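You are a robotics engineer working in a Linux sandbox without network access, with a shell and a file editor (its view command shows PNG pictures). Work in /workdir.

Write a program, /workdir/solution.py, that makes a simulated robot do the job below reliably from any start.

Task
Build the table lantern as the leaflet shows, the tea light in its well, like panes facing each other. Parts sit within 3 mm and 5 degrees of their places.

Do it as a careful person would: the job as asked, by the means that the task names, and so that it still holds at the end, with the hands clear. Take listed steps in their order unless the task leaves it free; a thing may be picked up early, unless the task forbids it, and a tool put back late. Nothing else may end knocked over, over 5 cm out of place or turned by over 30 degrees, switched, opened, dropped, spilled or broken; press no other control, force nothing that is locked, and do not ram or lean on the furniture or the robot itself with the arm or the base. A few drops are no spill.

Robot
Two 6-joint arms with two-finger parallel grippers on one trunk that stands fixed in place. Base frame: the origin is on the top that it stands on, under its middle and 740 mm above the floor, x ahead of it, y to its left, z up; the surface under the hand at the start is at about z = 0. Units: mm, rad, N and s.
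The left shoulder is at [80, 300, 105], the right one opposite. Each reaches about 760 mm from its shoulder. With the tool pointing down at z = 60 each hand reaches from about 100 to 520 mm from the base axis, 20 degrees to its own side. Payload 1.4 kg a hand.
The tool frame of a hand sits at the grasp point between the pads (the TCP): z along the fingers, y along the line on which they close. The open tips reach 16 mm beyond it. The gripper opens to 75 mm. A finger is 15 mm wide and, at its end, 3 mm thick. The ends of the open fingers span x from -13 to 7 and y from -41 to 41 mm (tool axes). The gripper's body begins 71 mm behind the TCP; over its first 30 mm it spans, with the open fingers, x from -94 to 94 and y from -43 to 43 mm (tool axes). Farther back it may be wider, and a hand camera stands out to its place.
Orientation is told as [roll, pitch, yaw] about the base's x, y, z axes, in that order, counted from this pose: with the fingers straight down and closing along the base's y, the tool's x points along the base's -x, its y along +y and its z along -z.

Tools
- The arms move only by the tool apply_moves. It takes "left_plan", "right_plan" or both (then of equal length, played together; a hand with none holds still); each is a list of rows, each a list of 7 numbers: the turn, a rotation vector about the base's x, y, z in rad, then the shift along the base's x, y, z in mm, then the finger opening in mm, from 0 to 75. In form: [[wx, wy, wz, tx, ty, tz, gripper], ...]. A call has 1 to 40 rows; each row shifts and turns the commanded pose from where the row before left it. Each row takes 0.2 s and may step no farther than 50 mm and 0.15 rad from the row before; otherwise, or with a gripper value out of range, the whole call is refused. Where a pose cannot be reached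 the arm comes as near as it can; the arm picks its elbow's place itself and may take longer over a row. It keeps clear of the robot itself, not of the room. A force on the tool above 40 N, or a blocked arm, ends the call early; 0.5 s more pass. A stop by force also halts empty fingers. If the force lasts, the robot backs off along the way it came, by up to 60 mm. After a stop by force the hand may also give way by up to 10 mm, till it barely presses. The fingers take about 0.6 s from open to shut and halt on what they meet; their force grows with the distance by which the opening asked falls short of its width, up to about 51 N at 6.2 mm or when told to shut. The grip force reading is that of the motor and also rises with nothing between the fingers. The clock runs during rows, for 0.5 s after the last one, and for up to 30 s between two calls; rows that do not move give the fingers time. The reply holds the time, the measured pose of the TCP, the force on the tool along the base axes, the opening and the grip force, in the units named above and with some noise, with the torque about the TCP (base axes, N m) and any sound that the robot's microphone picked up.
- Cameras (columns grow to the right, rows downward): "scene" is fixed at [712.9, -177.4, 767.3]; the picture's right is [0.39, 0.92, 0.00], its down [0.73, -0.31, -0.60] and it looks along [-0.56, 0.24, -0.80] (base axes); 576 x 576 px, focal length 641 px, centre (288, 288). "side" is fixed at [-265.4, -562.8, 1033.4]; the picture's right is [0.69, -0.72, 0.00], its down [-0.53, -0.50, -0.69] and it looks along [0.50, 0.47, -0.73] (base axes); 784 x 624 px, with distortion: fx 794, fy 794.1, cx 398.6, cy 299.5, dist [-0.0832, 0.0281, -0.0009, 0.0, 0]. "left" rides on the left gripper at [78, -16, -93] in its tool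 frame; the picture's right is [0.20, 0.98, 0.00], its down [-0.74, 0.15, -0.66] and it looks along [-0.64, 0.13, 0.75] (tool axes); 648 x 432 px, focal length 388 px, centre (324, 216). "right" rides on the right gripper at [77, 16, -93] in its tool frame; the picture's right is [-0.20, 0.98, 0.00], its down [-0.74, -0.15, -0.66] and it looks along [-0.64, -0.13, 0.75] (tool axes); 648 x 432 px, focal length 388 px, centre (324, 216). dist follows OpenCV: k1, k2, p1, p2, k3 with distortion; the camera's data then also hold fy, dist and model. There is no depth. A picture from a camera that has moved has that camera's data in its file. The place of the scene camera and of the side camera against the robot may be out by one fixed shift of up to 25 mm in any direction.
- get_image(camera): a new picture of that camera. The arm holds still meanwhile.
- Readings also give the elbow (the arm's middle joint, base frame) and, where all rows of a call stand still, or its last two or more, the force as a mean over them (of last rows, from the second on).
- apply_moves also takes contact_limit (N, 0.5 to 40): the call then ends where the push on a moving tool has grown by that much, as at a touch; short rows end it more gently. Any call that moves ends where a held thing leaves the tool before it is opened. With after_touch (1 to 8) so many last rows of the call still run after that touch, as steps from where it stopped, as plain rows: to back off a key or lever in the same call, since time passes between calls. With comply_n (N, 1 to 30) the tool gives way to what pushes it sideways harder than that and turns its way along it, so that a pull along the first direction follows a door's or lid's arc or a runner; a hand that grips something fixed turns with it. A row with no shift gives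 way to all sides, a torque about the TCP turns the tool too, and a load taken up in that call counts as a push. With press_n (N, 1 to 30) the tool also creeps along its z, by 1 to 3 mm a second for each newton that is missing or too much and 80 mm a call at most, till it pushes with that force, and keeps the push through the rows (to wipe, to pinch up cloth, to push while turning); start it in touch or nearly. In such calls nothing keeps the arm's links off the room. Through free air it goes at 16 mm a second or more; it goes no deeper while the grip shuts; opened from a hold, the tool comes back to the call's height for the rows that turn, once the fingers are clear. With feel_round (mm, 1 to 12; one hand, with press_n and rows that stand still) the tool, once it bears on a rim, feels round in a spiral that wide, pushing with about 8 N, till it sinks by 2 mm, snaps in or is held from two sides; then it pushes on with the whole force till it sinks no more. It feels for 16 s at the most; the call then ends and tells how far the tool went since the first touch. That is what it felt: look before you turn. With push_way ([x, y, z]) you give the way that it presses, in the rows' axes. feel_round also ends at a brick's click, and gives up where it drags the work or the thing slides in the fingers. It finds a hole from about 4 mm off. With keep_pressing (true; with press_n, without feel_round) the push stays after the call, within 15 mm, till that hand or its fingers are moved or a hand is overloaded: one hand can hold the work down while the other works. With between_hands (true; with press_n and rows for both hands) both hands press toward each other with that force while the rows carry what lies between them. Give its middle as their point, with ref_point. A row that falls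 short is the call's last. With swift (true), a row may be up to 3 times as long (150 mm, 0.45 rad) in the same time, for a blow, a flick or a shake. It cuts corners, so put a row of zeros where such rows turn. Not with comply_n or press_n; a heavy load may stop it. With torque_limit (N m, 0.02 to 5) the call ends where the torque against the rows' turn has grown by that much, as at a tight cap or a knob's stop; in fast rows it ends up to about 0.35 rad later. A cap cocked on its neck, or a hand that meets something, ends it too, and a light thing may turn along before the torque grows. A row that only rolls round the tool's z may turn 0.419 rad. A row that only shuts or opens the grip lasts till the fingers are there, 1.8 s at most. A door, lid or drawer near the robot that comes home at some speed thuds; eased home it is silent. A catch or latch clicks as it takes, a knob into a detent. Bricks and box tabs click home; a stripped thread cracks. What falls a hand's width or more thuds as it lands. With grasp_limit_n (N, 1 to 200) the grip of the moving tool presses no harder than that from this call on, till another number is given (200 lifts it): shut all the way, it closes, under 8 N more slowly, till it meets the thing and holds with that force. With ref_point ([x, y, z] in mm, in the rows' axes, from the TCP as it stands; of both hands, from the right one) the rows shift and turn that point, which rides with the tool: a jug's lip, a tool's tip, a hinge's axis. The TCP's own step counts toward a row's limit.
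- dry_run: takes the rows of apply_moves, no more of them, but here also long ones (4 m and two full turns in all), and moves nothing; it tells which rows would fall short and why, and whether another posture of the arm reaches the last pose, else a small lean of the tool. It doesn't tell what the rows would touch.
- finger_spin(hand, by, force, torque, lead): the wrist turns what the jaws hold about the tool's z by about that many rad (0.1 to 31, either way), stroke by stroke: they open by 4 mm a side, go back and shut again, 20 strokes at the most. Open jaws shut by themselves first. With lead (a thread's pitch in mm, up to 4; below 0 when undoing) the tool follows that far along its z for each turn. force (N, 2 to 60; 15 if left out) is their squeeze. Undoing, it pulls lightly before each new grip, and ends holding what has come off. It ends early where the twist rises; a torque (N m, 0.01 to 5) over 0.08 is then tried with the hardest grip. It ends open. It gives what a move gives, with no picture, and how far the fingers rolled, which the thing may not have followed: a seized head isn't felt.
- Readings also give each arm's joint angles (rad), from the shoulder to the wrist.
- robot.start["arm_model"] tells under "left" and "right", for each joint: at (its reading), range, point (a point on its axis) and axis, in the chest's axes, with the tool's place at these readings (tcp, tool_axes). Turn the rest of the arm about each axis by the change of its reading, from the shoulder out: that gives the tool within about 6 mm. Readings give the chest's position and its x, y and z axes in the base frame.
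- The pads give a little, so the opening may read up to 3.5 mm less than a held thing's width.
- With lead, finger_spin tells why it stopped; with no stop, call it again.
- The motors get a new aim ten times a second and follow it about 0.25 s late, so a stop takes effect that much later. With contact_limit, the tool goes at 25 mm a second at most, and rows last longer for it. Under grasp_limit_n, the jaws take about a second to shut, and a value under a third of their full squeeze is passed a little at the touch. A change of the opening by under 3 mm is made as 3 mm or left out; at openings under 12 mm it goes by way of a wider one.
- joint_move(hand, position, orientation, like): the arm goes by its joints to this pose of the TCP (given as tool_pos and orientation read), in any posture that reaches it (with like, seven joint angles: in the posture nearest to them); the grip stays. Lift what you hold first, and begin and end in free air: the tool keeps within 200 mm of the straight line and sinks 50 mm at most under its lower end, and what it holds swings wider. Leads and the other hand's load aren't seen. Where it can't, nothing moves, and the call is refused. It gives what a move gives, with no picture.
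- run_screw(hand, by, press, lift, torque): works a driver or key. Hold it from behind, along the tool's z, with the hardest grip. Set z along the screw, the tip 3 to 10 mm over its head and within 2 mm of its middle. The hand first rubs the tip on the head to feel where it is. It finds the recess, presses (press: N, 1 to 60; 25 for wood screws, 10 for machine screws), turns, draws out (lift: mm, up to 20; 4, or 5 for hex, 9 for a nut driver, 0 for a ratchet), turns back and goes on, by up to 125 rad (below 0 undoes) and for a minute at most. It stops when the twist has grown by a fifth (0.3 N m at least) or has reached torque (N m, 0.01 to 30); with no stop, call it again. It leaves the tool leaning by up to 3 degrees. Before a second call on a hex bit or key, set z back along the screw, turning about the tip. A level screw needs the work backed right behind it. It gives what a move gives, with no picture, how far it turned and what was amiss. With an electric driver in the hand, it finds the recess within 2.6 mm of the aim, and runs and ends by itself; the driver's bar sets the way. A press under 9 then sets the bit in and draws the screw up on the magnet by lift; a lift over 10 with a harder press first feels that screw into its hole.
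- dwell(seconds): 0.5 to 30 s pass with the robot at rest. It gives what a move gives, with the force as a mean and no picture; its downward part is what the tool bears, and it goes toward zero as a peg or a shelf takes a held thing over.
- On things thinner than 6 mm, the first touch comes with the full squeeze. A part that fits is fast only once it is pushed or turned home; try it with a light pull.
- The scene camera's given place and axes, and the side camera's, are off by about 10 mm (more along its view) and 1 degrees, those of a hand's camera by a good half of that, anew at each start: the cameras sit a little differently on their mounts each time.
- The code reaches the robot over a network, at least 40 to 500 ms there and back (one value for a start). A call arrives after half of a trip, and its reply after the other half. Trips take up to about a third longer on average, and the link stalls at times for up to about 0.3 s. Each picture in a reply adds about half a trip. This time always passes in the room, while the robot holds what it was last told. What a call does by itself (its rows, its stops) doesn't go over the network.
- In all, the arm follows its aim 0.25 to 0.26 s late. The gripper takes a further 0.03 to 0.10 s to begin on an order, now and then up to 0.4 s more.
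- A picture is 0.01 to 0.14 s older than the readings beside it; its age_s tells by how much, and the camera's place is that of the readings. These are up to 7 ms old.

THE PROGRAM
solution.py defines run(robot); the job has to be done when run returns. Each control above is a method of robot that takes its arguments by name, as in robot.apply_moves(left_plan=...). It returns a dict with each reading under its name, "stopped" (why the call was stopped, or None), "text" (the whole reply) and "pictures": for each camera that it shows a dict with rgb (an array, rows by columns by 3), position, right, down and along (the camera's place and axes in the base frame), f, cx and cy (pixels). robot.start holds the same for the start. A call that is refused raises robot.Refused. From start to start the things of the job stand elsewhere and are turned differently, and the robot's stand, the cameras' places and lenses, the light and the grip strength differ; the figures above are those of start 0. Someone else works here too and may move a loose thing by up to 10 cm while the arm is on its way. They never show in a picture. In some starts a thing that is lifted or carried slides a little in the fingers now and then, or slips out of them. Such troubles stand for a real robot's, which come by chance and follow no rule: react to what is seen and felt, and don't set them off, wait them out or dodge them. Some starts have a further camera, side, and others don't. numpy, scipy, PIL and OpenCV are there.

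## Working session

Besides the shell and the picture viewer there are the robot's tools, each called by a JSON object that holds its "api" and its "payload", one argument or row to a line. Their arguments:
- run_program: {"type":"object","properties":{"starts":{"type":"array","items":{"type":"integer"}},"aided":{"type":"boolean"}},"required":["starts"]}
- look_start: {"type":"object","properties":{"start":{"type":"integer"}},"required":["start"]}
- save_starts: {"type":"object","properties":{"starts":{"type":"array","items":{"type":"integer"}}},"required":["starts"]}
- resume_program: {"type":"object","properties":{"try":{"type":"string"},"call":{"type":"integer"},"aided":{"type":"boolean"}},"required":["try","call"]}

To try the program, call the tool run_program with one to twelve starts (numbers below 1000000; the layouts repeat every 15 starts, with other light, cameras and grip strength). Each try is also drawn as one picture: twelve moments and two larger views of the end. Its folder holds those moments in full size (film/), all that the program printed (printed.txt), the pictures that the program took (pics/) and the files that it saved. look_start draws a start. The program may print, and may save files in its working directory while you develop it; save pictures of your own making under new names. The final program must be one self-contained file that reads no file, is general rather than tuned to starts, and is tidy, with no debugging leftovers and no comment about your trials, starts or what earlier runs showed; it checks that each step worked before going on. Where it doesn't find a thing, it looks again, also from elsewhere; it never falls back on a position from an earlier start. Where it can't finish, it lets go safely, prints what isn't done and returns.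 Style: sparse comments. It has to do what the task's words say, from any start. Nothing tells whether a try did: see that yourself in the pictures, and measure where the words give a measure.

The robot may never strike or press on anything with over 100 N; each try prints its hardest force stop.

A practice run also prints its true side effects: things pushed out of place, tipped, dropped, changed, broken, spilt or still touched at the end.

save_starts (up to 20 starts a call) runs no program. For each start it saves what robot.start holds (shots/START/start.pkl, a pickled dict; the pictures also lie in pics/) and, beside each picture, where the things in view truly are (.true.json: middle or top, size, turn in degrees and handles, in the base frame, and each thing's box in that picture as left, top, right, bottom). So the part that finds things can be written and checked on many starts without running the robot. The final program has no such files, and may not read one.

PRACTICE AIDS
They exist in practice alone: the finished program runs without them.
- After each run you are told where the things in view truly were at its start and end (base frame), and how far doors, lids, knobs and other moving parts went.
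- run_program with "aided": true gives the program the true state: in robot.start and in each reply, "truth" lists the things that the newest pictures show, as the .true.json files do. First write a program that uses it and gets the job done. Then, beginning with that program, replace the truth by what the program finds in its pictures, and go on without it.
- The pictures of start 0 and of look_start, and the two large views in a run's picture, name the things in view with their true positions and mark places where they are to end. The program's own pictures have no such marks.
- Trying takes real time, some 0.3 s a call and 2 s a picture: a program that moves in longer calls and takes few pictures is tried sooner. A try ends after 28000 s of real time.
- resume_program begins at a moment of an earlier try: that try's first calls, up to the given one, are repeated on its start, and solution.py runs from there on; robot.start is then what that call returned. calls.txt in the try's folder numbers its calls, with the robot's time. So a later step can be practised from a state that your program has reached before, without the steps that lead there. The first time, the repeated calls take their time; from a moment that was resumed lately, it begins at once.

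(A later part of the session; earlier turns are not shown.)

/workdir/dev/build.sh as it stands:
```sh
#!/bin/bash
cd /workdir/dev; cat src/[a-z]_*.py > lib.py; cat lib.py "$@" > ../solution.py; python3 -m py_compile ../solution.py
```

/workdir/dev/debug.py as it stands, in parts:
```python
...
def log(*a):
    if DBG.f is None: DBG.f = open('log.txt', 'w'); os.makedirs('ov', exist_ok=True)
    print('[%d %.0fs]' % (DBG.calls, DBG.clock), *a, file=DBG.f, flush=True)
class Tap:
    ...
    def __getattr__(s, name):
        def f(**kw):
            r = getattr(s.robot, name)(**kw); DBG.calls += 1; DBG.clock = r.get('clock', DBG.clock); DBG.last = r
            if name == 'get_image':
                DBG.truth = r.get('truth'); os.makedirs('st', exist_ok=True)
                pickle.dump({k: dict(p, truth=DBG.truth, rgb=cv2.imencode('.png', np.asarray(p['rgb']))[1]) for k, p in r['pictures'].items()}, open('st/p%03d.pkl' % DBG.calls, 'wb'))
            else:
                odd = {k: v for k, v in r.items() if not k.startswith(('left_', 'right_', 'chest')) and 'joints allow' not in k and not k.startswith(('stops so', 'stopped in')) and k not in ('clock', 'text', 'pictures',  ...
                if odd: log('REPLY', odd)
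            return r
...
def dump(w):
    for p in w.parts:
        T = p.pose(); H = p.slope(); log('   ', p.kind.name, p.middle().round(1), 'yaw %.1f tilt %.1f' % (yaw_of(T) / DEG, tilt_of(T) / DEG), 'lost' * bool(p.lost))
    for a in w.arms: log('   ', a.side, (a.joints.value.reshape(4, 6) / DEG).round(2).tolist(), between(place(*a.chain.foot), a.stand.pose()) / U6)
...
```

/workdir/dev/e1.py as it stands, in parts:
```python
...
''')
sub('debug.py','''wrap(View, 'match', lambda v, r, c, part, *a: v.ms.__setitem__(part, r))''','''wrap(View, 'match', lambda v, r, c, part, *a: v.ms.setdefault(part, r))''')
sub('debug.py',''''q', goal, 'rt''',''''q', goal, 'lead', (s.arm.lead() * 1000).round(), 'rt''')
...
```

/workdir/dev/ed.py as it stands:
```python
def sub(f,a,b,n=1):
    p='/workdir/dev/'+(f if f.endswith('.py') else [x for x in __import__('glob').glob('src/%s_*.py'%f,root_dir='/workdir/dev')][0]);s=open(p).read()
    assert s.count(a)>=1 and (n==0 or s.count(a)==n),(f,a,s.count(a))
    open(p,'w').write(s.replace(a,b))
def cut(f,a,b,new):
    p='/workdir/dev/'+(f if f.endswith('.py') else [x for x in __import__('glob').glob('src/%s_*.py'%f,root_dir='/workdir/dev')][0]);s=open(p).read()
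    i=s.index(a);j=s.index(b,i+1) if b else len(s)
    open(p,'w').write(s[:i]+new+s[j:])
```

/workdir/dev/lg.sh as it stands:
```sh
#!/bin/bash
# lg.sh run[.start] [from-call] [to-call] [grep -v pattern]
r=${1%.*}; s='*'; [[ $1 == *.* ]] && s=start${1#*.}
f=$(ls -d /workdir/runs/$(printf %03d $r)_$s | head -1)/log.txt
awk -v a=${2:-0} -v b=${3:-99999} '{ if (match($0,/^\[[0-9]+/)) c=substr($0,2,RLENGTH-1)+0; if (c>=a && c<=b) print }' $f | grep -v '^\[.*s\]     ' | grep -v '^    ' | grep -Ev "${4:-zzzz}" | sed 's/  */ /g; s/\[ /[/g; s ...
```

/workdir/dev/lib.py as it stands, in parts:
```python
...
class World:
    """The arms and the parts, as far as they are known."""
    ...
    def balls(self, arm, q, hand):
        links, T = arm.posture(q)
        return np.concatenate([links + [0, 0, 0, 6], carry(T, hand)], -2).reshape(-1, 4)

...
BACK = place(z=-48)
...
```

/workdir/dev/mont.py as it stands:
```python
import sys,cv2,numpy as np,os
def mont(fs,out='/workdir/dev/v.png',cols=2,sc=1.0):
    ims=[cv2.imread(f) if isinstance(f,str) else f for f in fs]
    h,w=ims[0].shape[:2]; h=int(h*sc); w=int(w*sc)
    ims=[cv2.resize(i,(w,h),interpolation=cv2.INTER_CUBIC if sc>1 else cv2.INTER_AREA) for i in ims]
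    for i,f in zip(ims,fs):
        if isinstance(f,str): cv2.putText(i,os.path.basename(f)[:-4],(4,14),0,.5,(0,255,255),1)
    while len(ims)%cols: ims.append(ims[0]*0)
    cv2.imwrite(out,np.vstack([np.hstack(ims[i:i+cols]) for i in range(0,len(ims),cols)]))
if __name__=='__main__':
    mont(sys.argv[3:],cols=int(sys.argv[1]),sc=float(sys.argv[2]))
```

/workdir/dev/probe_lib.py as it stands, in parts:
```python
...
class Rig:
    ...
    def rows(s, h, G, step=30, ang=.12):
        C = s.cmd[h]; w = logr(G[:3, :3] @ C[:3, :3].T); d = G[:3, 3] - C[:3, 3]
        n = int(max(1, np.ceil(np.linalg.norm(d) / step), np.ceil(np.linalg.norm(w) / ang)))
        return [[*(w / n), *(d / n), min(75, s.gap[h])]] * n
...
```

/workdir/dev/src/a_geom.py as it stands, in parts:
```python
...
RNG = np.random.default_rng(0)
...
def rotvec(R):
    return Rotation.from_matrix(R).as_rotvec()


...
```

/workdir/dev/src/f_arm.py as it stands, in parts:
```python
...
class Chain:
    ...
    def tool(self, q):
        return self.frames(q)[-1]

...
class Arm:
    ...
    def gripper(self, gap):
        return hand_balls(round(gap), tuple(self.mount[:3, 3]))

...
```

```bash
cd /workdir/dev && for s in 2 4 5 6 7 8; do echo == $s; grep -E "REPLY|FAILED|RECOVER|HANDOVER|BACK" ../runs/023_start$s/log.txt | cut -c1-210; done
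```

```text
== 2
[337 555s] HANDOVER [ 0.9  -0.3   1.71  0.62 -0.14 -1.08] [-5.  0. 89.]
== 4
[1 2s] REPLY {'head pan, tilt': [-0.051, 1.018]}
[2 4s] REPLY {'head pan, tilt': [-0.051, 1.018]}
[3 6s] REPLY {'head pan, tilt': [-0.051, 1.018]}
[4 9s] REPLY {'head pan, tilt': [-0.051, 1.018]}
[6 10s] REPLY {'head pan, tilt': [-0.051, 1.018]}
[7 16s] REPLY {'head pan, tilt': [-0.051, 1.018]}
[9 22s] REPLY {'head pan, tilt': [-0.051, 1.018]}
[11 25s] REPLY {'head pan, tilt': [-0.051, 1.018]}
[13 31s] REPLY {'head pan, tilt': [-0.051, 1.018]}
[16 33s] REPLY {'head pan, tilt': [-0.051, 1.018]}
[17 38s] REPLY {'head pan, tilt': [-0.051, 1.018]}
[18 42s] REPLY {'head pan, tilt': [-0.051, 1.018]}
[20 46s] REPLY {'head pan, tilt': [-0.051, 1.018]}
[22 48s] REPLY {'head pan, tilt': [-0.051, 1.018]}
[24 51s] REPLY {'head pan, tilt': [-0.051, 1.018]}
[26 52s] REPLY {'head pan, tilt': [-0.051, 1.018]}
[27 59s] REPLY {'head pan, tilt': [-0.051, 1.018]}
[29 62s] REPLY {'head pan, tilt': [-0.051, 1.018]}
[31 64s] REPLY {'head pan, tilt': [-0.051, 1.018]}
[33 66s] REPLY {'head pan, tilt': [-0.051, 1.018]}
[34 66s] REPLY {'head pan, tilt': [-0.051, 1.018]}
[35 67s] REPLY {'head pan, tilt': [-0.051, 1.018]}
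[36 68s] REPLY {'head pan, tilt': [-0.051, 1.018]}
[37 69s] REPLY {'head pan, tilt': [-0.051, 1.018]}
[38 72s] REPLY {'head pan, tilt': [-0.051, 1.018]}
[39 74s] REPLY {'head pan, tilt': [-0.051, 1.018]}
[41 79s] REPLY {'head pan, tilt': [-0.051, 1.018]}
[43 82s] REPLY {'head pan, tilt': [-0.051, 1.018]}
[45 88s] REPLY {'head pan, tilt': [-0.051, 1.018]}
[48 91s] REPLY {'head pan, tilt': [-0.051, 1.018]}
[51 92s] REPLY {'head pan, tilt': [-0.051, 1.018]}
[52 94s] REPLY {'head pan, tilt': [-0.051, 1.018]}
[53 95s] REPLY {'head pan, tilt': [-0.051, 1.018]}
[54 96s] REPLY {'head pan, tilt': [-0.051, 1.018]}
[55 96s] REPLY {'head pan, tilt': [-0.051, 1.018]}
[58 98s] REPLY {'head pan, tilt': [-0.051, 1.018]}
[59 99s] REPLY {'head pan, tilt': [-0.051, 1.018]}
[60 101s] REPLY {'head pan, tilt': [-0.051, 1.018]}
[63 107s] REPLY {'head pan, tilt': [-0.051, 1.018]}
[64 108s] REPLY {'head pan, tilt': [-0.051, 1.018]}
[65 110s] REPLY {'head pan, tilt': [-0.051, 1.018]}
[67 112s] REPLY {'head pan, tilt': [-0.051, 1.018]}
[69 114s] REPLY {'head pan, tilt': [-0.051, 1.018]}
[71 116s] REPLY {'head pan, tilt': [-0.051, 1.018]}
[72 117s] REPLY {'head pan, tilt': [-0.051, 1.018]}
[73 118s] REPLY {'head pan, tilt': [-0.051, 1.018]}
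[74 120s] REPLY {'head pan, tilt': [-0.051, 1.018]}
[75 122s] REPLY {'head pan, tilt': [-0.051, 1.018]}
[77 127s] REPLY {'head pan, tilt': [-0.051, 1.018]}
[79 130s] REPLY {'head pan, tilt': [-0.051, 1.018]}
[81 131s] REPLY {'head pan, tilt': [-0.051, 1.018]}
[82 138s] REPLY {'head pan, tilt': [-0.051, 1.018]}
[85 141s] REPLY {'head pan, tilt': [-0.051, 1.018]}
[88 142s] REPLY {'head pan, tilt': [-0.051, 1.018]}
[89 143s] REPLY {'head pan, tilt': [-0.051, 1.018]}
[92 145s] REPLY {'head pan, tilt': [-0.051, 1.018]}
[93 146s] REPLY {'head pan, tilt': [-0.051, 1.018]}
[94 147s] REPLY {'head pan, tilt': [-0.051, 1.018]}
[95 148s] REPLY {'head pan, tilt': [-0.051, 1.018]}
[96 149s] REPLY {'head pan, tilt': [-0.051, 1.018]}
[97 150s] REPLY {'head pan, tilt': [-0.051, 1.018]}
[98 150s] REPLY {'head pan, tilt': [-0.051, 1.018]}
[101 152s] REPLY {'head pan, tilt': [-0.051, 1.018]}
[102 153s] REPLY {'head pan, tilt': [-0.051, 1.018]}
[103 156s] REPLY {'head pan, tilt': [-0.051, 1.018]}
[106 160s] REPLY {'head pan, tilt': [-0.051, 1.018]}
[108 163s] REPLY {'head pan, tilt': [-0.051, 1.018]}
[110 165s] REPLY {'head pan, tilt': [-0.051, 1.018]}
[112 167s] REPLY {'head pan, tilt': [-0.051, 1.018]}
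[113 168s] REPLY {'head pan, tilt': [-0.051, 1.018]}
[114 169s] REPLY {'head pan, tilt': [-0.051, 1.018]}
[115 170s] REPLY {'head pan, tilt': [-0.051, 1.018]}
[116 171s] REPLY {'head pan, tilt': [-0.051, 1.018]}
[117 173s] REPLY {'head pan, tilt': [-0.051, 1.018]}
[118 175s] REPLY {'head pan, tilt': [-0.051, 1.018]}
[120 182s] REPLY {'head pan, tilt': [-0.051, 1.018]}
[121 185s] REPLY {'head pan, tilt': [-0.051, 1.018]}
[123 189s] REPLY {'head pan, tilt': [-0.051, 1.018]}
[125 196s] REPLY {'head pan, tilt': [-0.051, 1.018]}
[128 199s] REPLY {'head pan, tilt': [-0.051, 1.018]}
[131 201s] REPLY {'head pan, tilt': [-0.051, 1.018]}
[132 202s] REPLY {'head pan, tilt': [-0.051, 1.018]}
[133 203s] REPLY {'head pan, tilt': [-0.051, 1.018]}
[134 204s] REPLY {'head pan, tilt': [-0.051, 1.018]}
[135 205s] REPLY {'head pan, tilt': [-0.051, 1.018]}
[138 207s] REPLY {'head pan, tilt': [-0.051, 1.018]}
[139 208s] REPLY {'head pan, tilt': [-0.051, 1.018]}
[140 211s] REPLY {'head pan, tilt': [-0.051, 1.018]}
[143 214s] REPLY {'head pan, tilt': [-0.051, 1.018]}
[144 216s] REPLY {'head pan, tilt': [-0.051, 1.018]}
[145 222s] REPLY {'head pan, tilt': [-0.051, 1.018]}
[146 228s] REPLY {'head pan, tilt': [-0.051, 1.018]}
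[147 229s] REPLY {'head pan, tilt': [-0.051, 1.018]}
[149 232s] REPLY {'head pan, tilt': [-0.051, 1.018]}
[150 233s] REPLY {'head pan, tilt': [-0.051, 1.018]}
[152 236s] REPLY {'head pan, tilt': [-0.051, 1.018]}
[154 238s] REPLY {'head pan, tilt': [-0.051, 1.018]}
[156 240s] REPLY {'head pan, tilt': [-0.051, 1.018]}
[157 241s] REPLY {'head pan, tilt': [-0.051, 1.018]}
[158 242s] REPLY {'head pan, tilt': [-0.051, 1.018]}
[159 242s] REPLY {'head pan, tilt': [-0.051, 1.018]}
[160 244s] REPLY {'head pan, tilt': [-0.051, 1.018]}
[161 246s] REPLY {'head pan, tilt': [-0.051, 1.018]}
[163 249s] REPLY {'head pan, tilt': [-0.051, 1.018]}
[165 251s] REPLY {'head pan, tilt': [-0.051, 1.018]}
[167 259s] REPLY {'head pan, tilt': [-0.051, 1.018]}
[170 261s] REPLY {'head pan, tilt': [-0.051, 1.018]}
[173 263s] REPLY {'head pan, tilt': [-0.051, 1.018]}
[174 264s] REPLY {'head pan, tilt': [-0.051, 1.018]}
[177 266s] REPLY {'head pan, tilt': [-0.051, 1.018]}
[178 267s] REPLY {'head pan, tilt': [-0.051, 1.018]}
[179 268s] REPLY {'head pan, tilt': [-0.051, 1.018]}
[180 268s] REPLY {'head pan, tilt': [-0.051, 1.018]}
[183 270s] REPLY {'head pan, tilt': [-0.051, 1.018]}
[184 271s] REPLY {'head pan, tilt': [-0.051, 1.018]}
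[185 274s] REPLY {'head pan, tilt': [-0.051, 1.018]}
[188 276s] REPLY {'head pan, tilt': [-0.051, 1.018]}
[190 278s] REPLY {'head pan, tilt': [-0.051, 1.018]}
[192 280s] REPLY {'head pan, tilt': [-0.051, 1.018]}
[194 283s] REPLY {'head pan, tilt': [-0.051, 1.018]}
[195 283s] REPLY {'head pan, tilt': [-0.051, 1.018]}
[196 284s] REPLY {'head pan, tilt': [-0.051, 1.018]}
[197 285s] REPLY {'head pan, tilt': [-0.051, 1.018]}
[198 286s] REPLY {'head pan, tilt': [-0.051, 1.018]}
[199 286s] REPLY {'head pan, tilt': [-0.051, 1.018]}
[200 288s] REPLY {'head pan, tilt': [-0.051, 1.018]}
[201 290s] REPLY {'head pan, tilt': [-0.051, 1.018]}
[203 297s] REPLY {'head pan, tilt': [-0.051, 1.018]}
[204 300s] REPLY {'head pan, tilt': [-0.051, 1.018]}
[206 303s] REPLY {'head pan, tilt': [-0.051, 1.018]}
[208 309s] REPLY {'head pan, tilt': [-0.051, 1.018]}
[211 311s] REPLY {'head pan, tilt': [-0.051, 1.018]}
[214 313s] REPLY {'head pan, tilt': [-0.051, 1.018]}
[215 314s] REPLY {'head pan, tilt': [-0.051, 1.018]}
[218 316s] REPLY {'head pan, tilt': [-0.051, 1.018]}
[219 316s] REPLY {'head pan, tilt': [-0.051, 1.018]}
[220 317s] REPLY {'head pan, tilt': [-0.051, 1.018]}
[221 318s] REPLY {'head pan, tilt': [-0.051, 1.018]}
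[222 320s] REPLY {'head pan, tilt': [-0.051, 1.018]}
[223 320s] REPLY {'head pan, tilt': [-0.051, 1.018]}
[226 322s] REPLY {'head pan, tilt': [-0.051, 1.018]}
[227 323s] REPLY {'head pan, tilt': [-0.051, 1.018]}
[228 325s] REPLY {'head pan, tilt': [-0.051, 1.018]}
[231 331s] REPLY {'head pan, tilt': [-0.051, 1.018]}
[232 335s] REPLY {'head pan, tilt': [-0.051, 1.018]}
[234 337s] REPLY {'head pan, tilt': [-0.051, 1.018]}
[236 339s] REPLY {'head pan, tilt': [-0.051, 1.018]}
[238 341s] REPLY {'head pan, tilt': [-0.051, 1.018]}
[239 342s] REPLY {'head pan, tilt': [-0.051, 1.018]}
[240 343s] REPLY {'head pan, tilt': [-0.051, 1.018]}
[241 345s] REPLY {'head pan, tilt': [-0.051, 1.018]}
[242 347s] REPLY {'head pan, tilt': [-0.051, 1.018]}
[244 352s] REPLY {'head pan, tilt': [-0.051, 1.018]}
[245 357s] REPLY {'head pan, tilt': [-0.051, 1.018]}
[247 360s] REPLY {'head pan, tilt': [-0.051, 1.018]}
[249 361s] REPLY {'head pan, tilt': [-0.051, 1.018]}
[250 368s] REPLY {'head pan, tilt': [-0.051, 1.018]}
[253 370s] REPLY {'head pan, tilt': [-0.051, 1.018]}
[256 372s] REPLY {'head pan, tilt': [-0.051, 1.018]}
[257 373s] REPLY {'head pan, tilt': [-0.051, 1.018]}
[260 374s] REPLY {'head pan, tilt': [-0.051, 1.018]}
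[261 375s] REPLY {'head pan, tilt': [-0.051, 1.018]}
[262 376s] REPLY {'head pan, tilt': [-0.051, 1.018]}
[263 377s] REPLY {'head pan, tilt': [-0.051, 1.018]}
[264 378s] REPLY {'head pan, tilt': [-0.051, 1.018]}
[265 379s] REPLY {'head pan, tilt': [-0.051, 1.018]}
[266 380s] REPLY {'head pan, tilt': [-0.051, 1.018]}
[267 381s] REPLY {'head pan, tilt': [-0.051, 1.018]}
[268 382s] REPLY {'head pan, tilt': [-0.051, 1.018]}
[269 383s] REPLY {'head pan, tilt': [-0.051, 1.018]}
[270 385s] REPLY {'head pan, tilt': [-0.051, 1.018]}
[271 387s] REPLY {'head pan, tilt': [-0.051, 1.018]}
[272 388s] REPLY {'head pan, tilt': [-0.051, 1.018]}
[273 389s] REPLY {'head pan, tilt': [-0.051, 1.018]}
[274 390s] REPLY {'head pan, tilt': [-0.051, 1.018]}
[275 391s] REPLY {'head pan, tilt': [-0.051, 1.018]}
[276 392s] REPLY {'head pan, tilt': [-0.051, 1.018]}
[277 393s] REPLY {'head pan, tilt': [-0.051, 1.018]}
[278 394s] REPLY {'head pan, tilt': [-0.051, 1.018]}
[281 395s] REPLY {'head pan, tilt': [-0.051, 1.018]}
[282 396s] REPLY {'head pan, tilt': [-0.051, 1.018]}
[283 399s] REPLY {'head pan, tilt': [-0.051, 1.018]}
[286 403s] REPLY {'head pan, tilt': [-0.051, 1.018]}
[288 407s] REPLY {'head pan, tilt': [-0.051, 1.018]}
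[290 409s] REPLY {'head pan, tilt': [-0.051, 1.018]}
[292 411s] REPLY {'head pan, tilt': [-0.051, 1.018]}
[293 412s] REPLY {'head pan, tilt': [-0.051, 1.018]}
[294 414s] REPLY {'head pan, tilt': [-0.051, 1.018]}
[295 416s] REPLY {'head pan, tilt': [-0.051, 1.018]}
[297 419s] REPLY {'head pan, tilt': [-0.051, 1.018]}
[300 421s] REPLY {'head pan, tilt': [-0.051, 1.018]}
[303 427s] REPLY {'head pan, tilt': [-0.051, 1.018]}
[306 430s] REPLY {'head pan, tilt': [-0.051, 1.018]}
[309 431s] REPLY {'head pan, tilt': [-0.051, 1.018]}
[310 432s] REPLY {'head pan, tilt': [-0.051, 1.018]}
[313 434s] REPLY {'head pan, tilt': [-0.051, 1.018]}
[314 434s] REPLY {'head pan, tilt': [-0.051, 1.018]}
[315 435s] REPLY {'head pan, tilt': [-0.051, 1.018]}
[316 436s] REPLY {'head pan, tilt': [-0.051, 1.018]}
[317 437s] REPLY {'head pan, tilt': [-0.051, 1.018]}
[318 438s] REPLY {'head pan, tilt': [-0.051, 1.018]}
[319 439s] REPLY {'head pan, tilt': [-0.051, 1.018]}
[320 440s] REPLY {'head pan, tilt': [-0.051, 1.018]}
[321 441s] REPLY {'head pan, tilt': [-0.051, 1.018]}
[322 442s] REPLY {'head pan, tilt': [-0.051, 1.018]}
[323 443s] REPLY {'head pan, tilt': [-0.051, 1.018]}
[324 444s] REPLY {'head pan, tilt': [-0.051, 1.018]}
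[325 446s] REPLY {'head pan, tilt': [-0.051, 1.018]}
[326 448s] REPLY {'head pan, tilt': [-0.051, 1.018]}
[327 449s] REPLY {'head pan, tilt': [-0.051, 1.018]}
[328 450s] REPLY {'head pan, tilt': [-0.051, 1.018]}
[329 452s] REPLY {'head pan, tilt': [-0.051, 1.018]}
[330 452s] REPLY {'head pan, tilt': [-0.051, 1.018]}
[331 453s] REPLY {'head pan, tilt': [-0.051, 1.018]}
[334 455s] REPLY {'head pan, tilt': [-0.051, 1.018]}
[335 456s] REPLY {'head pan, tilt': [-0.051, 1.018]}
[336 458s] REPLY {'head pan, tilt': [-0.051, 1.018]}
[339 464s] REPLY {'head pan, tilt': [-0.051, 1.018]}
[341 466s] REPLY {'head pan, tilt': [-0.051, 1.018]}
[343 468s] REPLY {'head pan, tilt': [-0.051, 1.018]}
[345 470s] REPLY {'head pan, tilt': [-0.051, 1.018]}
[346 471s] REPLY {'head pan, tilt': [-0.051, 1.018]}
[347 472s] REPLY {'head pan, tilt': [-0.051, 1.018]}
[348 474s] REPLY {'head pan, tilt': [-0.051, 1.018]}
[349 476s] REPLY {'head pan, tilt': [-0.051, 1.018]}
[350 476s]   FAILED in deliver the heart pane can't be seated as it is held
[351 478s] REPLY {'head pan, tilt': [-0.051, 1.018]}
[354 481s] REPLY {'head pan, tilt': [-0.051, 1.018]}
[357 489s] REPLY {'head pan, tilt': [-0.051, 1.018]}
[360 492s] REPLY {'head pan, tilt': [-0.051, 1.018]}
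[363 494s] REPLY {'head pan, tilt': [-0.051, 1.018]}
[364 494s] REPLY {'head pan, tilt': [-0.051, 1.018]}
[367 496s] REPLY {'head pan, tilt': [-0.051, 1.018]}
[368 496s] REPLY {'head pan, tilt': [-0.051, 1.018]}
[369 497s] REPLY {'head pan, tilt': [-0.051, 1.018]}
[370 498s] REPLY {'head pan, tilt': [-0.051, 1.018]}
[371 499s] REPLY {'head pan, tilt': [-0.051, 1.018]}
[372 500s] REPLY {'head pan, tilt': [-0.051, 1.018]}
[373 501s] REPLY {'head pan, tilt': [-0.051, 1.018]}
[374 502s] REPLY {'head pan, tilt': [-0.051, 1.018]}
[377 504s] REPLY {'head pan, tilt': [-0.051, 1.018]}
[380 505s] REPLY {'head pan, tilt': [-0.051, 1.018]}
[381 506s] REPLY {'head pan, tilt': [-0.051, 1.018]}
[384 508s] REPLY {'head pan, tilt': [-0.051, 1.018]}
[385 509s] REPLY {'head pan, tilt': [-0.051, 1.018]}
[386 510s] REPLY {'head pan, tilt': [-0.051, 1.018]}
[387 511s] REPLY {'head pan, tilt': [-0.051, 1.018]}
[390 512s] REPLY {'head pan, tilt': [-0.051, 1.018]}
[393 514s] REPLY {'head pan, tilt': [-0.051, 1.018]}
[394 514s] REPLY {'head pan, tilt': [-0.051, 1.018]}
[397 516s] REPLY {'head pan, tilt': [-0.051, 1.018]}
[398 517s] REPLY {'head pan, tilt': [-0.051, 1.018]}
[399 518s] REPLY {'head pan, tilt': [-0.051, 1.018]}
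[400 519s] REPLY {'head pan, tilt': [-0.051, 1.018]}
[401 520s] REPLY {'head pan, tilt': [-0.051, 1.018]}
[402 521s] REPLY {'head pan, tilt': [-0.051, 1.018]}
[405 522s] REPLY {'head pan, tilt': [-0.051, 1.018]}
[406 524s] REPLY {'head pan, tilt': [-0.051, 1.018]}
[407 526s] REPLY {'head pan, tilt': [-0.051, 1.018]}
[409 526s] DELIVERED heart pane [-0.2  0.1 -0.2  1.4 -1.2  0.1] BACK
[409 526s] RECOVER heart pane   [('star pane', [381.0, -69.0, 74.0], 2.0, 0), ('heart pan', [454.0, -175.0, 64.0], -2.0, 0), ('star pane', [379.0, 36.0, 74.0], 2.0, 0), ('heart pan', [452.0, -265.0, 64.0], -1.0
[410 534s] REPLY {'head pan, tilt': [-0.051, 1.018]}
[413 536s] REPLY {'head pan, tilt': [-0.051, 1.018]}
[415 538s] REPLY {'head pan, tilt': [-0.051, 1.018]}
[416 539s] REPLY {'head pan, tilt': [-0.051, 1.018]}
[417 540s] REPLY {'head pan, tilt': [-0.051, 1.018]}
[418 541s] REPLY {'head pan, tilt': [-0.051, 1.018]}
[419 542s] REPLY {'head pan, tilt': [-0.051, 1.018]}
[420 544s] REPLY {'head pan, tilt': [-0.051, 1.018]}
[421 546s] REPLY {'head pan, tilt': [-0.051, 1.018]}
[423 552s] REPLY {'head pan, tilt': [-0.051, 1.018]}
[424 552s]   FAILED in travel no free way for the right arm
[425 553s] REPLY {'head pan, tilt': [-0.051, 1.018]}
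[425 553s] RECOVER heart pane held  [('star pane', [381.0, -69.0, 74.0], 2.0, 0), ('heart pan', [454.0, -175.0, 64.0], -2.0, 0), ('star pane', [379.0, 36.0, 74.0], 2.0, 0), ('heart pan', [447.0, -66.0, 215.0], 
[425 553s]   FAILED in deliver the heart pane can't be seated as it is held
[426 557s] REPLY {'head pan, tilt': [-0.051, 1.018]}
[428 560s] REPLY {'head pan, tilt': [-0.051, 1.018]}
[430 568s] REPLY {'head pan, tilt': [-0.051, 1.018]}
[433 570s] REPLY {'head pan, tilt': [-0.051, 1.018]}
[436 571s] REPLY {'head pan, tilt': [-0.051, 1.018]}
[437 572s] REPLY {'head pan, tilt': [-0.051, 1.018]}
[440 574s] REPLY {'head pan, tilt': [-0.051, 1.018]}
[441 575s] REPLY {'head pan, tilt': [-0.051, 1.018]}
[442 576s] REPLY {'head pan, tilt': [-0.051, 1.018]}
[443 577s] REPLY {'head pan, tilt': [-0.051, 1.018]}
[444 577s] REPLY {'head pan, tilt': [-0.051, 1.018]}
[447 579s] REPLY {'head pan, tilt': [-0.051, 1.018]}
[448 580s] REPLY {'head pan, tilt': [-0.051, 1.018]}
[449 582s] REPLY {'head pan, tilt': [-0.051, 1.018]}
[451 582s] DELIVERED heart pane [ 0.1  0.1  0.4  2.4 -0.6  0.1] BACK
[451 582s] RECOVER heart pane   [('star pane', [381.0, -69.0, 74.0], 2.0, 0), ('heart pan', [455.0, -175.0, 64.0], -2.0, 0), ('star pane', [379.0, 36.0, 74.0], 2.0, 0), ('heart pan', [452.0, -265.0, 64.0], -2.0
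[452 591s] REPLY {'head pan, tilt': [-0.051, 1.018]}
[454 593s] REPLY {'head pan, tilt': [-0.051, 1.018]}
[456 595s] REPLY {'head pan, tilt': [-0.051, 1.018]}
[458 596s] REPLY {'head pan, tilt': [-0.051, 1.018]}
[459 597s] REPLY {'head pan, tilt': [-0.051, 1.018]}
[460 600s] REPLY {'head pan, tilt': [-0.051, 1.018]}
[461 602s] REPLY {'head pan, tilt': [-0.051, 1.018]}
[463 608s] REPLY {'head pan, tilt': [-0.051, 1.018]}
[464 608s]   FAILED in deliver something isn't where it was
[465 609s] REPLY {'head pan, tilt': [-0.051, 1.018]}
[465 609s] RECOVER heart pane held  [('star pane', [381.0, -69.0, 74.0], 2.0, 0), ('heart pan', [455.0, -176.0, 64.0], -3.0, 0), ('star pane', [379.0, 36.0, 74.0], 2.0, 0), ('heart pan', [413.0, -28.0, 233.0], 
[465 609s]   FAILED in deliver the heart pane can't be seated as it is held
[466 614s] REPLY {'head pan, tilt': [-0.051, 1.018]}
[468 617s] REPLY {'head pan, tilt': [-0.051, 1.018]}
[470 624s] REPLY {'head pan, tilt': [-0.051, 1.018]}
[473 628s] REPLY {'head pan, tilt': [-0.051, 1.018]}
[476 630s] REPLY {'head pan, tilt': [-0.051, 1.018]}
[477 630s] REPLY {'head pan, tilt': [-0.051, 1.018]}
[480 633s] REPLY {'head pan, tilt': [-0.051, 1.018]}
[481 634s] REPLY {'head pan, tilt': [-0.051, 1.018]}
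[482 635s] REPLY {'head pan, tilt': [-0.051, 1.018]}
[483 636s] REPLY {'head pan, tilt': [-0.051, 1.018]}
[484 636s] REPLY {'head pan, tilt': [-0.051, 1.018]}
[485 637s] REPLY {'head pan, tilt': [-0.051, 1.018]}
[488 639s] REPLY {'head pan, tilt': [-0.051, 1.018]}
[489 640s] REPLY {'head pan, tilt': [-0.051, 1.018]}
[490 643s] REPLY {'head pan, tilt': [-0.051, 1.018]}
[492 643s] DELIVERED heart pane [ 0.2  0.2 -0.   1.6 -0.3  0. ] BACK
[492 643s] RECOVER heart pane   [('star pane', [381.0, -69.0, 74.0], 2.0, 0), ('heart pan', [455.0, -176.0, 64.0], -3.0, 0), ('star pane', [379.0, 36.0, 74.0], 2.0, 0), ('heart pan', [450.0, -265.0, 64.0], -3.0
[493 651s] REPLY {'head pan, tilt': [-0.051, 1.018]}
[495 653s] REPLY {'head pan, tilt': [-0.051, 1.018]}
[497 655s] REPLY {'head pan, tilt': [-0.051, 1.018]}
[499 657s] REPLY {'head pan, tilt': [-0.051, 1.018]}
[500 658s] REPLY {'head pan, tilt': [-0.051, 1.018]}
[501 660s] REPLY {'head pan, tilt': [-0.051, 1.018]}
[502 662s] REPLY {'head pan, tilt': [-0.051, 1.018]}
[504 668s] REPLY {'head pan, tilt': [-0.051, 1.018]}
[506 671s] REPLY {'head pan, tilt': [-0.051, 1.018]}
[508 677s] REPLY {'head pan, tilt': [-0.051, 1.018]}
[511 679s] REPLY {'head pan, tilt': [-0.051, 1.018]}
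[514 680s] REPLY {'head pan, tilt': [-0.051, 1.018]}
[515 681s] REPLY {'head pan, tilt': [-0.051, 1.018]}
[518 683s] REPLY {'head pan, tilt': [-0.051, 1.018]}
[519 684s] REPLY {'head pan, tilt': [-0.051, 1.018]}
[520 685s] REPLY {'head pan, tilt': [-0.051, 1.018]}
[521 686s] REPLY {'head pan, tilt': [-0.051, 1.018]}
[522 687s] REPLY {'head pan, tilt': [-0.051, 1.018]}
[523 688s] REPLY {'head pan, tilt': [-0.051, 1.018]}
[524 689s] REPLY {'head pan, tilt': [-0.051, 1.018]}
[525 690s] REPLY {'head pan, tilt': [-0.051, 1.018]}
[526 692s] REPLY {'head pan, tilt': [-0.051, 1.018]}
[527 693s] REPLY {'head pan, tilt': [-0.051, 1.018]}
[528 694s] REPLY {'head pan, tilt': [-0.051, 1.018]}
[529 696s] REPLY {'head pan, tilt': [-0.051, 1.018]}
[530 696s] REPLY {'head pan, tilt': [-0.051, 1.018]}
[533 698s] REPLY {'head pan, tilt': [-0.051, 1.018]}
[534 699s] REPLY {'head pan, tilt': [-0.051, 1.018]}
[535 701s] REPLY {'head pan, tilt': [-0.051, 1.018]}
[538 708s] REPLY {'head pan, tilt': [-0.051, 1.018]}
[539 712s] REPLY {'head pan, tilt': [-0.051, 1.018]}
[541 714s] REPLY {'head pan, tilt': [-0.051, 1.018]}
[543 716s] REPLY {'head pan, tilt': [-0.051, 1.018]}
[545 718s] REPLY {'head pan, tilt': [-0.051, 1.018]}
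[546 718s] REPLY {'head pan, tilt': [-0.051, 1.018]}
[547 719s] REPLY {'head pan, tilt': [-0.051, 1.018]}
[548 722s] REPLY {'head pan, tilt': [-0.051, 1.018]}
[549 724s] REPLY {'head pan, tilt': [-0.051, 1.018]}
[551 728s] REPLY {'head pan, tilt': [-0.051, 1.018]}
[553 730s] REPLY {'head pan, tilt': [-0.051, 1.018]}
[555 737s] REPLY {'head pan, tilt': [-0.051, 1.018]}
[558 739s] REPLY {'head pan, tilt': [-0.051, 1.018]}
[561 741s] REPLY {'head pan, tilt': [-0.051, 1.018]}
[562 742s] REPLY {'head pan, tilt': [-0.051, 1.018]}
[565 743s] REPLY {'head pan, tilt': [-0.051, 1.018]}
[566 744s] REPLY {'head pan, tilt': [-0.051, 1.018]}
[567 745s] REPLY {'head pan, tilt': [-0.051, 1.018]}
[568 746s] REPLY {'head pan, tilt': [-0.051, 1.018]}
[569 747s] REPLY {'head pan, tilt': [-0.051, 1.018]}
[570 748s] REPLY {'head pan, tilt': [-0.051, 1.018]}
[571 749s] REPLY {'head pan, tilt': [-0.051, 1.018]}
[572 750s] REPLY {'head pan, tilt': [-0.051, 1.018]}
[573 752s] REPLY {'head pan, tilt': [-0.051, 1.018]}
[574 754s] REPLY {'head pan, tilt': [-0.051, 1.018]}
[575 755s] REPLY {'head pan, tilt': [-0.051, 1.018]}
[576 757s] REPLY {'head pan, tilt': [-0.051, 1.018]}
[577 758s] REPLY {'head pan, tilt': [-0.051, 1.018]}
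[578 759s] REPLY {'head pan, tilt': [-0.051, 1.018]}
[579 760s] REPLY {'head pan, tilt': [-0.051, 1.018]}
[580 761s] REPLY {'head pan, tilt': [-0.051, 1.018]}
[581 762s] REPLY {'head pan, tilt': [-0.051, 1.018]}
[584 763s] REPLY {'head pan, tilt': [-0.051, 1.018]}
[585 764s] REPLY {'head pan, tilt': [-0.051, 1.018]}
[586 767s] REPLY {'head pan, tilt': [-0.051, 1.018]}
[589 769s] REPLY {'head pan, tilt': [-0.051, 1.018]}
[590 772s] REPLY {'head pan, tilt': [-0.051, 1.018]}
[592 774s] REPLY {'head pan, tilt': [-0.051, 1.018]}
[594 777s] REPLY {'head pan, tilt': [-0.051, 1.018]}
[596 778s] REPLY {'head pan, tilt': [-0.051, 1.018]}
[597 779s] REPLY {'head pan, tilt': [-0.051, 1.018]}
[598 781s] REPLY {'head pan, tilt': [-0.051, 1.018]}
[599 783s] REPLY {'head pan, tilt': [-0.051, 1.018]}
[601 789s] REPLY {'head pan, tilt': [-0.051, 1.018]}
[602 794s] REPLY {'head pan, tilt': [-0.051, 1.018]}
[604 796s] REPLY {'head pan, tilt': [-0.051, 1.018]}
[606 798s] REPLY {'head pan, tilt': [-0.051, 1.018]}
[607 803s] REPLY {'head pan, tilt': [-0.051, 1.018]}
[610 806s] REPLY {'head pan, tilt': [-0.051, 1.018]}
[613 807s] REPLY {'head pan, tilt': [-0.051, 1.018]}
[614 808s] REPLY {'head pan, tilt': [-0.051, 1.018]}
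[617 810s] REPLY {'head pan, tilt': [-0.051, 1.018]}
[618 811s] REPLY {'head pan, tilt': [-0.051, 1.018]}
[619 811s] REPLY {'head pan, tilt': [-0.051, 1.018]}
[620 812s] REPLY {'head pan, tilt': [-0.051, 1.018]}
[621 813s] REPLY {'head pan, tilt': [-0.051, 1.018]}
[622 814s] REPLY {'head pan, tilt': [-0.051, 1.018]}
[623 815s] REPLY {'head pan, tilt': [-0.051, 1.018]}
[624 816s] REPLY {'head pan, tilt': [-0.051, 1.018]}
[625 817s] REPLY {'head pan, tilt': [-0.051, 1.018]}
[626 818s] REPLY {'head pan, tilt': [-0.051, 1.018]}
[629 819s] REPLY {'head pan, tilt': [-0.051, 1.018]}
[630 820s] REPLY {'head pan, tilt': [-0.051, 1.018]}
[631 823s] REPLY {'head pan, tilt': [-0.051, 1.018]}
[634 824s] REPLY {'head pan, tilt': [-0.051, 1.018]}
[635 827s] REPLY {'head pan, tilt': [-0.051, 1.018]}
[637 830s] REPLY {'head pan, tilt': [-0.051, 1.018]}
[639 832s] REPLY {'head pan, tilt': [-0.051, 1.018]}
[641 833s] REPLY {'head pan, tilt': [-0.051, 1.018]}
[642 834s] REPLY {'head pan, tilt': [-0.051, 1.018]}
[643 835s] REPLY {'head pan, tilt': [-0.051, 1.018]}
[644 836s] REPLY {'head pan, tilt': [-0.051, 1.018]}
[645 836s] REPLY {'head pan, tilt': [-0.051, 1.018]}
[646 838s] REPLY {'head pan, tilt': [-0.051, 1.018]}
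[647 840s] REPLY {'head pan, tilt': [-0.051, 1.018]}
[649 841s] REPLY {'head pan, tilt': [-0.051, 1.018]}
[651 846s] REPLY {'head pan, tilt': [-0.051, 1.018]}
[652 849s] REPLY {'head pan, tilt': [-0.051, 1.018]}
[654 852s] REPLY {'head pan, tilt': [-0.051, 1.018]}
[656 856s] REPLY {'head pan, tilt': [-0.051, 1.018]}
[659 859s] REPLY {'head pan, tilt': [-0.051, 1.018]}
[662 860s] REPLY {'head pan, tilt': [-0.051, 1.018]}
[663 861s] REPLY {'head pan, tilt': [-0.051, 1.018]}
[666 863s] REPLY {'head pan, tilt': [-0.051, 1.018]}
[667 864s] REPLY {'head pan, tilt': [-0.051, 1.018]}
[668 864s] REPLY {'head pan, tilt': [-0.051, 1.018]}
[669 865s] REPLY {'head pan, tilt': [-0.051, 1.018]}
[670 866s] REPLY {'head pan, tilt': [-0.051, 1.018]}
[671 867s] REPLY {'head pan, tilt': [-0.051, 1.018]}
[672 868s] REPLY {'head pan, tilt': [-0.051, 1.018]}
[675 870s] REPLY {'head pan, tilt': [-0.051, 1.018]}
[676 871s] REPLY {'head pan, tilt': [-0.051, 1.018]}
[677 873s] REPLY {'head pan, tilt': [-0.051, 1.018]}
[680 878s] REPLY {'head pan, tilt': [-0.051, 1.018]}
[681 881s] REPLY {'head pan, tilt': [-0.051, 1.018]}
== 5
[416 731s] REPLY {'right hand out of reach, approached as far as the arm can': "row 4 (row 4: the arm would meet the robot's body; short by 5.0 mm and 0.0 rad)"}
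[416 731s]   FAILED in glide the right arm stopped: right hand out of reach, approached as far as the arm can
[416 731s] RECOVER top frame   [('top frame', [187.0, 173.0, 8.0], -91.0, 0)]
[420 735s] REPLY {'right hand out of reach, approached as far as the arm can': "row 2 (row 2: the arm would meet the robot's body; short by 5.0 mm and 0.0 rad)"}
[420 735s]   FAILED in glide the right arm stopped: right hand out of reach, approached as far as the arm can
[420 735s] RECOVER top frame   [('top frame', [187.0, 173.0, 8.0], -91.0, 0)]
[424 739s] REPLY {'right hand out of reach, approached as far as the arm can': "row 3 (row 3: the arm would meet the robot's body; short by 5.0 mm and 0.0 rad)"}
[424 739s]   FAILED in glide the right arm stopped: right hand out of reach, approached as far as the arm can
[424 739s] RECOVER top frame   [('top frame', [187.0, 173.0, 8.0], -91.0, 0)]
[428 744s] REPLY {'right hand out of reach, approached as far as the arm can': "row 4 (row 4: the arm would meet the robot's body; short by 5.0 mm and 0.0 rad)"}
[428 744s]   FAILED in glide the right arm stopped: right hand out of reach, approached as far as the arm can
[428 744s] RECOVER top frame   [('top frame', [187.0, 173.0, 8.0], -91.0, 0)]
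[432 748s] REPLY {'right hand out of reach, approached as far as the arm can': "row 3 (row 3: the arm would meet the robot's body; short by 3.0 mm and 0.0 rad)"}
[432 748s]   FAILED in glide the right arm stopped: right hand out of reach, approached as far as the arm can
[432 748s] RECOVER top frame   [('top frame', [187.0, 173.0, 8.0], -91.0, 0)]
[436 753s] REPLY {'right hand out of reach, approached as far as the arm can': "row 3 (row 3: the arm would meet the robot's body; short by 4.0 mm and 0.0 rad)"}
[436 753s]   FAILED in glide the right arm stopped: right hand out of reach, approached as far as the arm can
[436 753s] RECOVER top frame   [('top frame', [187.0, 173.0, 8.0], -91.0, 0)]
[440 758s] REPLY {'right hand out of reach, approached as far as the arm can': "row 3 (row 3: the arm would meet the robot's body; short by 4.0 mm and 0.0 rad)"}
[440 758s]   FAILED in glide the right arm stopped: right hand out of reach, approached as far as the arm can
[440 758s] RECOVER top frame   [('top frame', [187.0, 173.0, 8.0], -91.0, 0)]
== 6
== 7
[353 556s] HANDOVER [ 0.96 -0.14  1.61  0.51  0.14 -1.15] [-5.  0. 95.]
== 8
```

```bash
cd /workdir/dev && python3 - <<'E'
from ed import *
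sub('debug.py',"('stops so', 'stopped in')","('stops so', 'stopped in', 'head pan')")
E
cat > ev.sh <<'E'
#!/bin/bash
# ev.sh run : events of all starts
for d in /workdir/runs/$(printf %03d $1)_start*; do echo == ${d##*start}; grep -E "REPLY|FAILED|HANDOVER|BACK" $d/log.txt | grep -v 'head pan' | sed 's/  */ /g' | cut -c1-${W:-150} | head -${N:-14}; done
E
chmod +x ev.sh; sed -i 's/| grep -Ev "${4:-zzzz}"/| grep -v "head pan" | grep -Ev "${4:-zzzz}"/; s/cut -c1-${W:-230}/cut -c1-${W:-200} | head -${N:-70}/' lg.sh; ./lg.sh 23.5 408 421 look; ls ../runs/023_start5/film ../shots/4/pics ../shots/5/pics; python3 mont.py 2 0.8 ../shots/4/pics/*scene.png ../shots/5/pics/*scene.png  ../runs/023_start5/film/*11*.png
```

```text
[409 712s] DELIVERED heart pane [-0.7 0.1 -0.7 0.3 -1.1 -0.1] 
[409 712s] CHOOSE top frame right pad [0 53 11] lean 26 seat [0 0 130] rt 0.1
[410 720s] travel left [350 417 242] q [0.38 0.08 1.04 1.68 -0.02 -0.05] lead [3 12 -10 8 -7 2] rt 4.6 dt 8.1
[411 721s] fingers right 50 -> 50.2 0.1 moved [0.4 -0.1 -0.3]
[412 725s] travel right [228 119 146] q [1.44 0.43 1.29 0.87 -0.07 -0.05] lead [2 8 -2 -8 4 5] rt 2.8 dt 4.3
[414 729s] travel right [139 144 65] q [1.44 0.43 1.29 0.87 -0.07 -0.05] lead [4 13 -10 1 1 4] rt 1.7 dt 3.2
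[416 731s] REPLY {'right hand out of reach, approached as far as the arm can': "row 4 (row 4: the arm would meet the robot's body; short by 5.0 mm and 0.0 rad)"}
[416 731s] FAILED in glide the right arm stopped: right hand out of reach, approached as far as the arm can
[416 731s] RECOVER top frame [('top frame', [187.0, 173.0, 8.0], -91.0, 0)]
[416 731s] CHOOSE top frame right pad [0 53 11] lean 26 seat [0 0 130] rt 0.1
[416 731s] travel left [350 417 242] q [0.38 0.08 1.04 1.68 -0.02 -0.05] lead [3 12 -10 8 -7 2] rt 0.0 dt 0.0
[416 731s] travel right [138 153 49] q [1.44 0.44 1.29 0.87 -0.07 -0.05] lead [0 0 0 0 0 0] rt 0.0 dt 0.0
[418 733s] travel right [137 148 50] q [1.44 0.44 1.29 0.87 -0.07 -0.05] lead [-2 -21 -6 14 -1 1] rt 1.0 dt 2.2
[420 735s] REPLY {'right hand out of reach, approached as far as the arm can': "row 2 (row 2: the arm would meet the robot's body; short by 5.0 mm and 0.0 rad)"}
[420 735s] FAILED in glide the right arm stopped: right hand out of reach, approached as far as the arm can
[420 735s] RECOVER top frame [('top frame', [187.0, 173.0, 8.0], -91.0, 0)]
[420 735s] CHOOSE top frame right pad [0 53 11] lean 26 seat [0 0 130] rt 0.1
[420 735s] travel left [350 417 242] q [0.38 0.08 1.04 1.68 -0.02 -0.05] lead [3 12 -10 8 -7 2] rt 0.0 dt 0.0
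[420 735s] travel right [137 155 47] q [1.44 0.44 1.29 0.87 -0.07 -0.05] lead [0 0 0 0 0 0] rt 0.0 dt 0.0
../runs/023_start5/film:
00_0s.png
01_29s.png
02_73s.png
03_102s.png
04_132s.png
05_177s.png
06_248s.png
07_309s.png
08_395s.png
09_492s.png
10_683s.png
11_764s.png

../shots/4/pics:
000_left.json
000_left.png
000_left.true.json
000_right.json
000_right.png
000_right.true.json
000_scene.json
000_scene.png
000_scene.true.json
000_side.json
000_side.png
000_side.true.json

../shots/5/pics:
000_left.json
000_left.png
000_left.true.json
000_right.json
000_right.png
000_right.true.json
000_scene.json
000_scene.png
000_scene.true.json
000_side.json
000_side.png
000_side.true.json
```

View /workdir/dev/v.png

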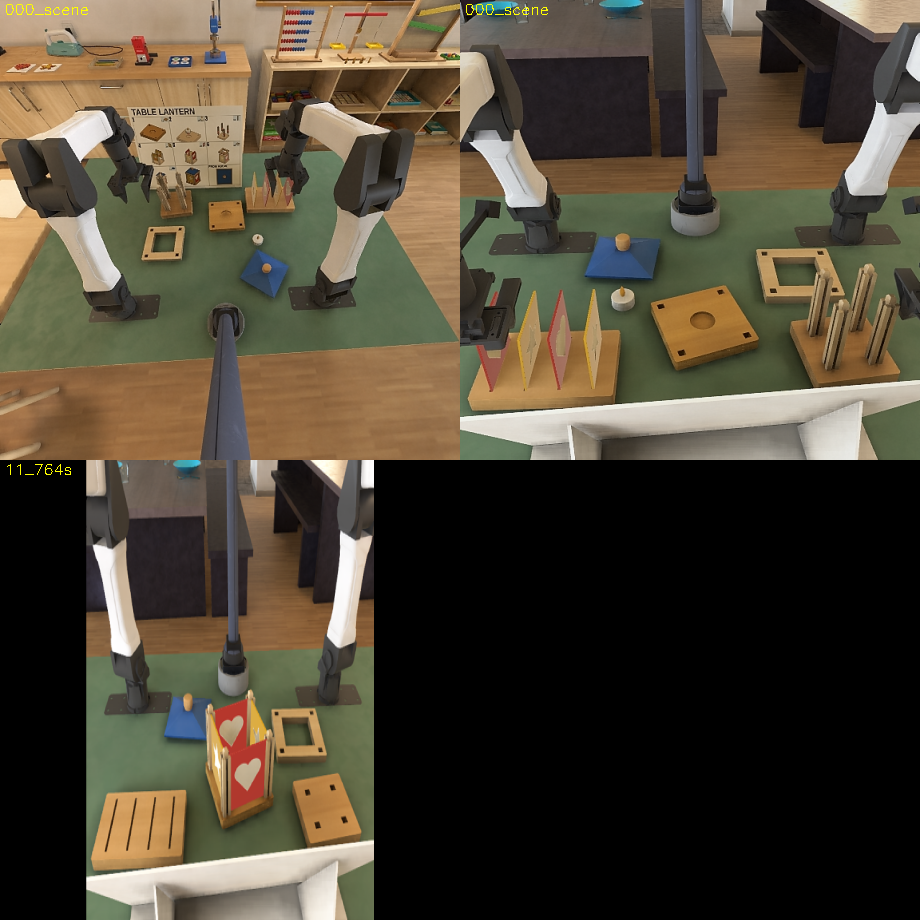

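```bash
cd /workdir/dev && cat > p8.py <<'E'
def run(robot):
    import pickle
    w=World(robot);out=[]
    for arm in w.arms:
      s=-np.sign(arm.chain.foot[1]);n=0
      while n<50:
        q=RNG.uniform([0,-.8,.6,-.5,-1,-1.5],[0,1,2.5,1.7,1,1.5]);q[0]=s*.7
        B=w.balls(arm,q,arm.gripper(75))
        if B[2:,2].min()<15 or np.hypot(*(B[:,:2]-arm.chain.foot[:2]).T).max()<270: continue
        n+=1
        Q=np.vstack([np.linspace(arm.q,q,6)[1:],q+np.outer(np.arange(1,36)*.03*s,np.eye(6)[0])]);rows=[];C=arm.command
        for T in arm.chain.tool(Q):
            rows.append(np.r_[rotvec(T[:3,:3]@C[:3,:3].T),(T-C)[:3,3],75].tolist());C=T
        try: r=robot.dry_run(**{arm.side+'_plan':rows})
        except robot.Refused as e: print(e);continue
        out.append((arm.side,Q,r['text']))
    pickle.dump((robot.start,out),open('dry.pkl','wb'));print(out[0][2][:500])
E
./build.sh p8.py
```

```text
(no output)
```

{"api": "run_program", "payload": {
  "starts": [5,4],
  "aided": true
}}

```text
start 5: the program ran to its end; ended at 39 s after 100 calls; force stops 0; side effects: none; picture: runs/024_start5/film.png
truly, at the start (base frame, mm): lantern base middle [306.0, -4.0, 10.0], turned -73.0 degrees; grooved post middle [334.0, 226.0, 77.0], turned -84.0 degrees; grooved post middle [341.0, 162.0, 77.0], turned -84.0 degrees; grooved post middle [405.0, 169.0, 77.0], turned -84.0 degrees; grooved post middle [398.0, 233.0, 77.0], turned -84.0 degrees; star pane middle [385.0, -159.0, 64.0], turned -1.0 degrees; heart pane middle [385.0, -204.0, 64.0], turned 0.0 degrees; star pane middle [384.0, -245.0, 64.0], turned 0.0 degrees; heart pane middle [384.0, -293.0, 64.0], turned 0.0 degrees; battery tea light middle [241.0, -133.0, 19.0], turned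 -125.0 degrees; top frame middle [187.0, 173.0, 8.0], turned -91.0 degrees; lantern roof middle [125.0, -138.0, 28.0], turned -97.0 degrees; pane holder middle [384.0, -226.0, 12.0], turned -90.0 degrees; post holder middle [370.0, 197.0, 11.0], turned -84.0 degrees; leaflet middle [582.0, -13.0, 133.0], turned -87.0 degrees
truly, at the end (base frame, mm): lantern base middle [306.0, -4.0, 10.0], turned -73.0 degrees; grooved post middle [334.0, 226.0, 77.0], turned -84.0 degrees; grooved post middle [341.0, 162.0, 77.0], turned -84.0 degrees; grooved post middle [405.0, 169.0, 77.0], turned -84.0 degrees; grooved post middle [398.0, 233.0, 77.0], turned -84.0 degrees; star pane middle [385.0, -159.0, 64.0], turned -1.0 degrees; heart pane middle [385.0, -204.0, 64.0], turned 0.0 degrees; star pane middle [384.0, -245.0, 64.0], turned 0.0 degrees; heart pane middle [384.0, -294.0, 64.0], turned 0.0 degrees; battery tea light middle [241.0, -133.0, 19.0], turned -125.0 degrees; top frame middle [187.0, 173.0, 8.0], turned -91.0 degrees; lantern roof middle [125.0, -138.0, 28.0], turned -97.0 degrees; pane holder middle [384.0, -226.0, 12.0], turned -90.0 degrees; post holder middle [370.0, 197.0, 11.0], turned -84.0 degrees; leaflet middle [582.0, -13.0, 133.0], turned -87.0 degrees
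every row is in reach

start 4: the program ran to its end; ended at 9 s after 100 calls; force stops 0; side effects: none; picture: runs/024_start4/film.png
truly, at the start (base frame, mm): lantern base middle [380.0, -17.0, 10.0], turned -88.0 degrees; grooved post middle [415.0, 210.0, 77.0], turned -84.0 degrees; grooved post middle [421.0, 146.0, 77.0], turned -84.0 degrees; grooved post middle [485.0, 152.0, 77.0], turned -84.0 degrees; grooved post middle [478.0, 216.0, 77.0], turned -84.0 degrees; star pane middle [456.0, -130.0, 64.0], turned -2.0 degrees; heart pane middle [455.0, -175.0, 64.0], turned -2.0 degrees; star pane middle [453.0, -220.0, 64.0], turned -2.0 degrees; heart pane middle [452.0, -265.0, 64.0], turned -2.0 degrees; battery tea light middle [267.0, -127.0, 19.0], turned -99.0 degrees; top frame middle [273.0, 209.0, 8.0], turned -91.0 degrees; lantern roof middle [145.0, -134.0, 28.0], turned -125.0 degrees; pane holder middle [454.0, -198.0, 12.0], turned -92.0 degrees; post holder middle [450.0, 181.0, 11.0], turned -84.0 degrees; leaflet middle [640.0, 115.0, 133.0], turned -91.0 degrees
truly, at the end (base frame, mm): lantern base middle [380.0, -17.0, 10.0], turned -88.0 degrees; grooved post middle [415.0, 210.0, 77.0], turned -84.0 degrees; grooved post middle [421.0, 146.0, 77.0], turned -84.0 degrees; grooved post middle [485.0, 152.0, 77.0], turned -84.0 degrees; grooved post middle [478.0, 216.0, 77.0], turned -84.0 degrees; star pane middle [456.0, -130.0, 64.0], turned -2.0 degrees; heart pane middle [455.0, -175.0, 64.0], turned -2.0 degrees; star pane middle [453.0, -220.0, 64.0], turned -2.0 degrees; heart pane middle [452.0, -265.0, 64.0], turned -2.0 degrees; battery tea light middle [267.0, -127.0, 19.0], turned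 -99.0 degrees; top frame middle [273.0, 209.0, 8.0], turned -91.0 degrees; lantern roof middle [145.0, -134.0, 28.0], turned -125.0 degrees; pane holder middle [454.0, -198.0, 12.0], turned -92.0 degrees; post holder middle [450.0, 181.0, 11.0], turned -84.0 degrees; leaflet middle [640.0, 115.0, 133.0], turned -91.0 degrees
every row is in reach
```

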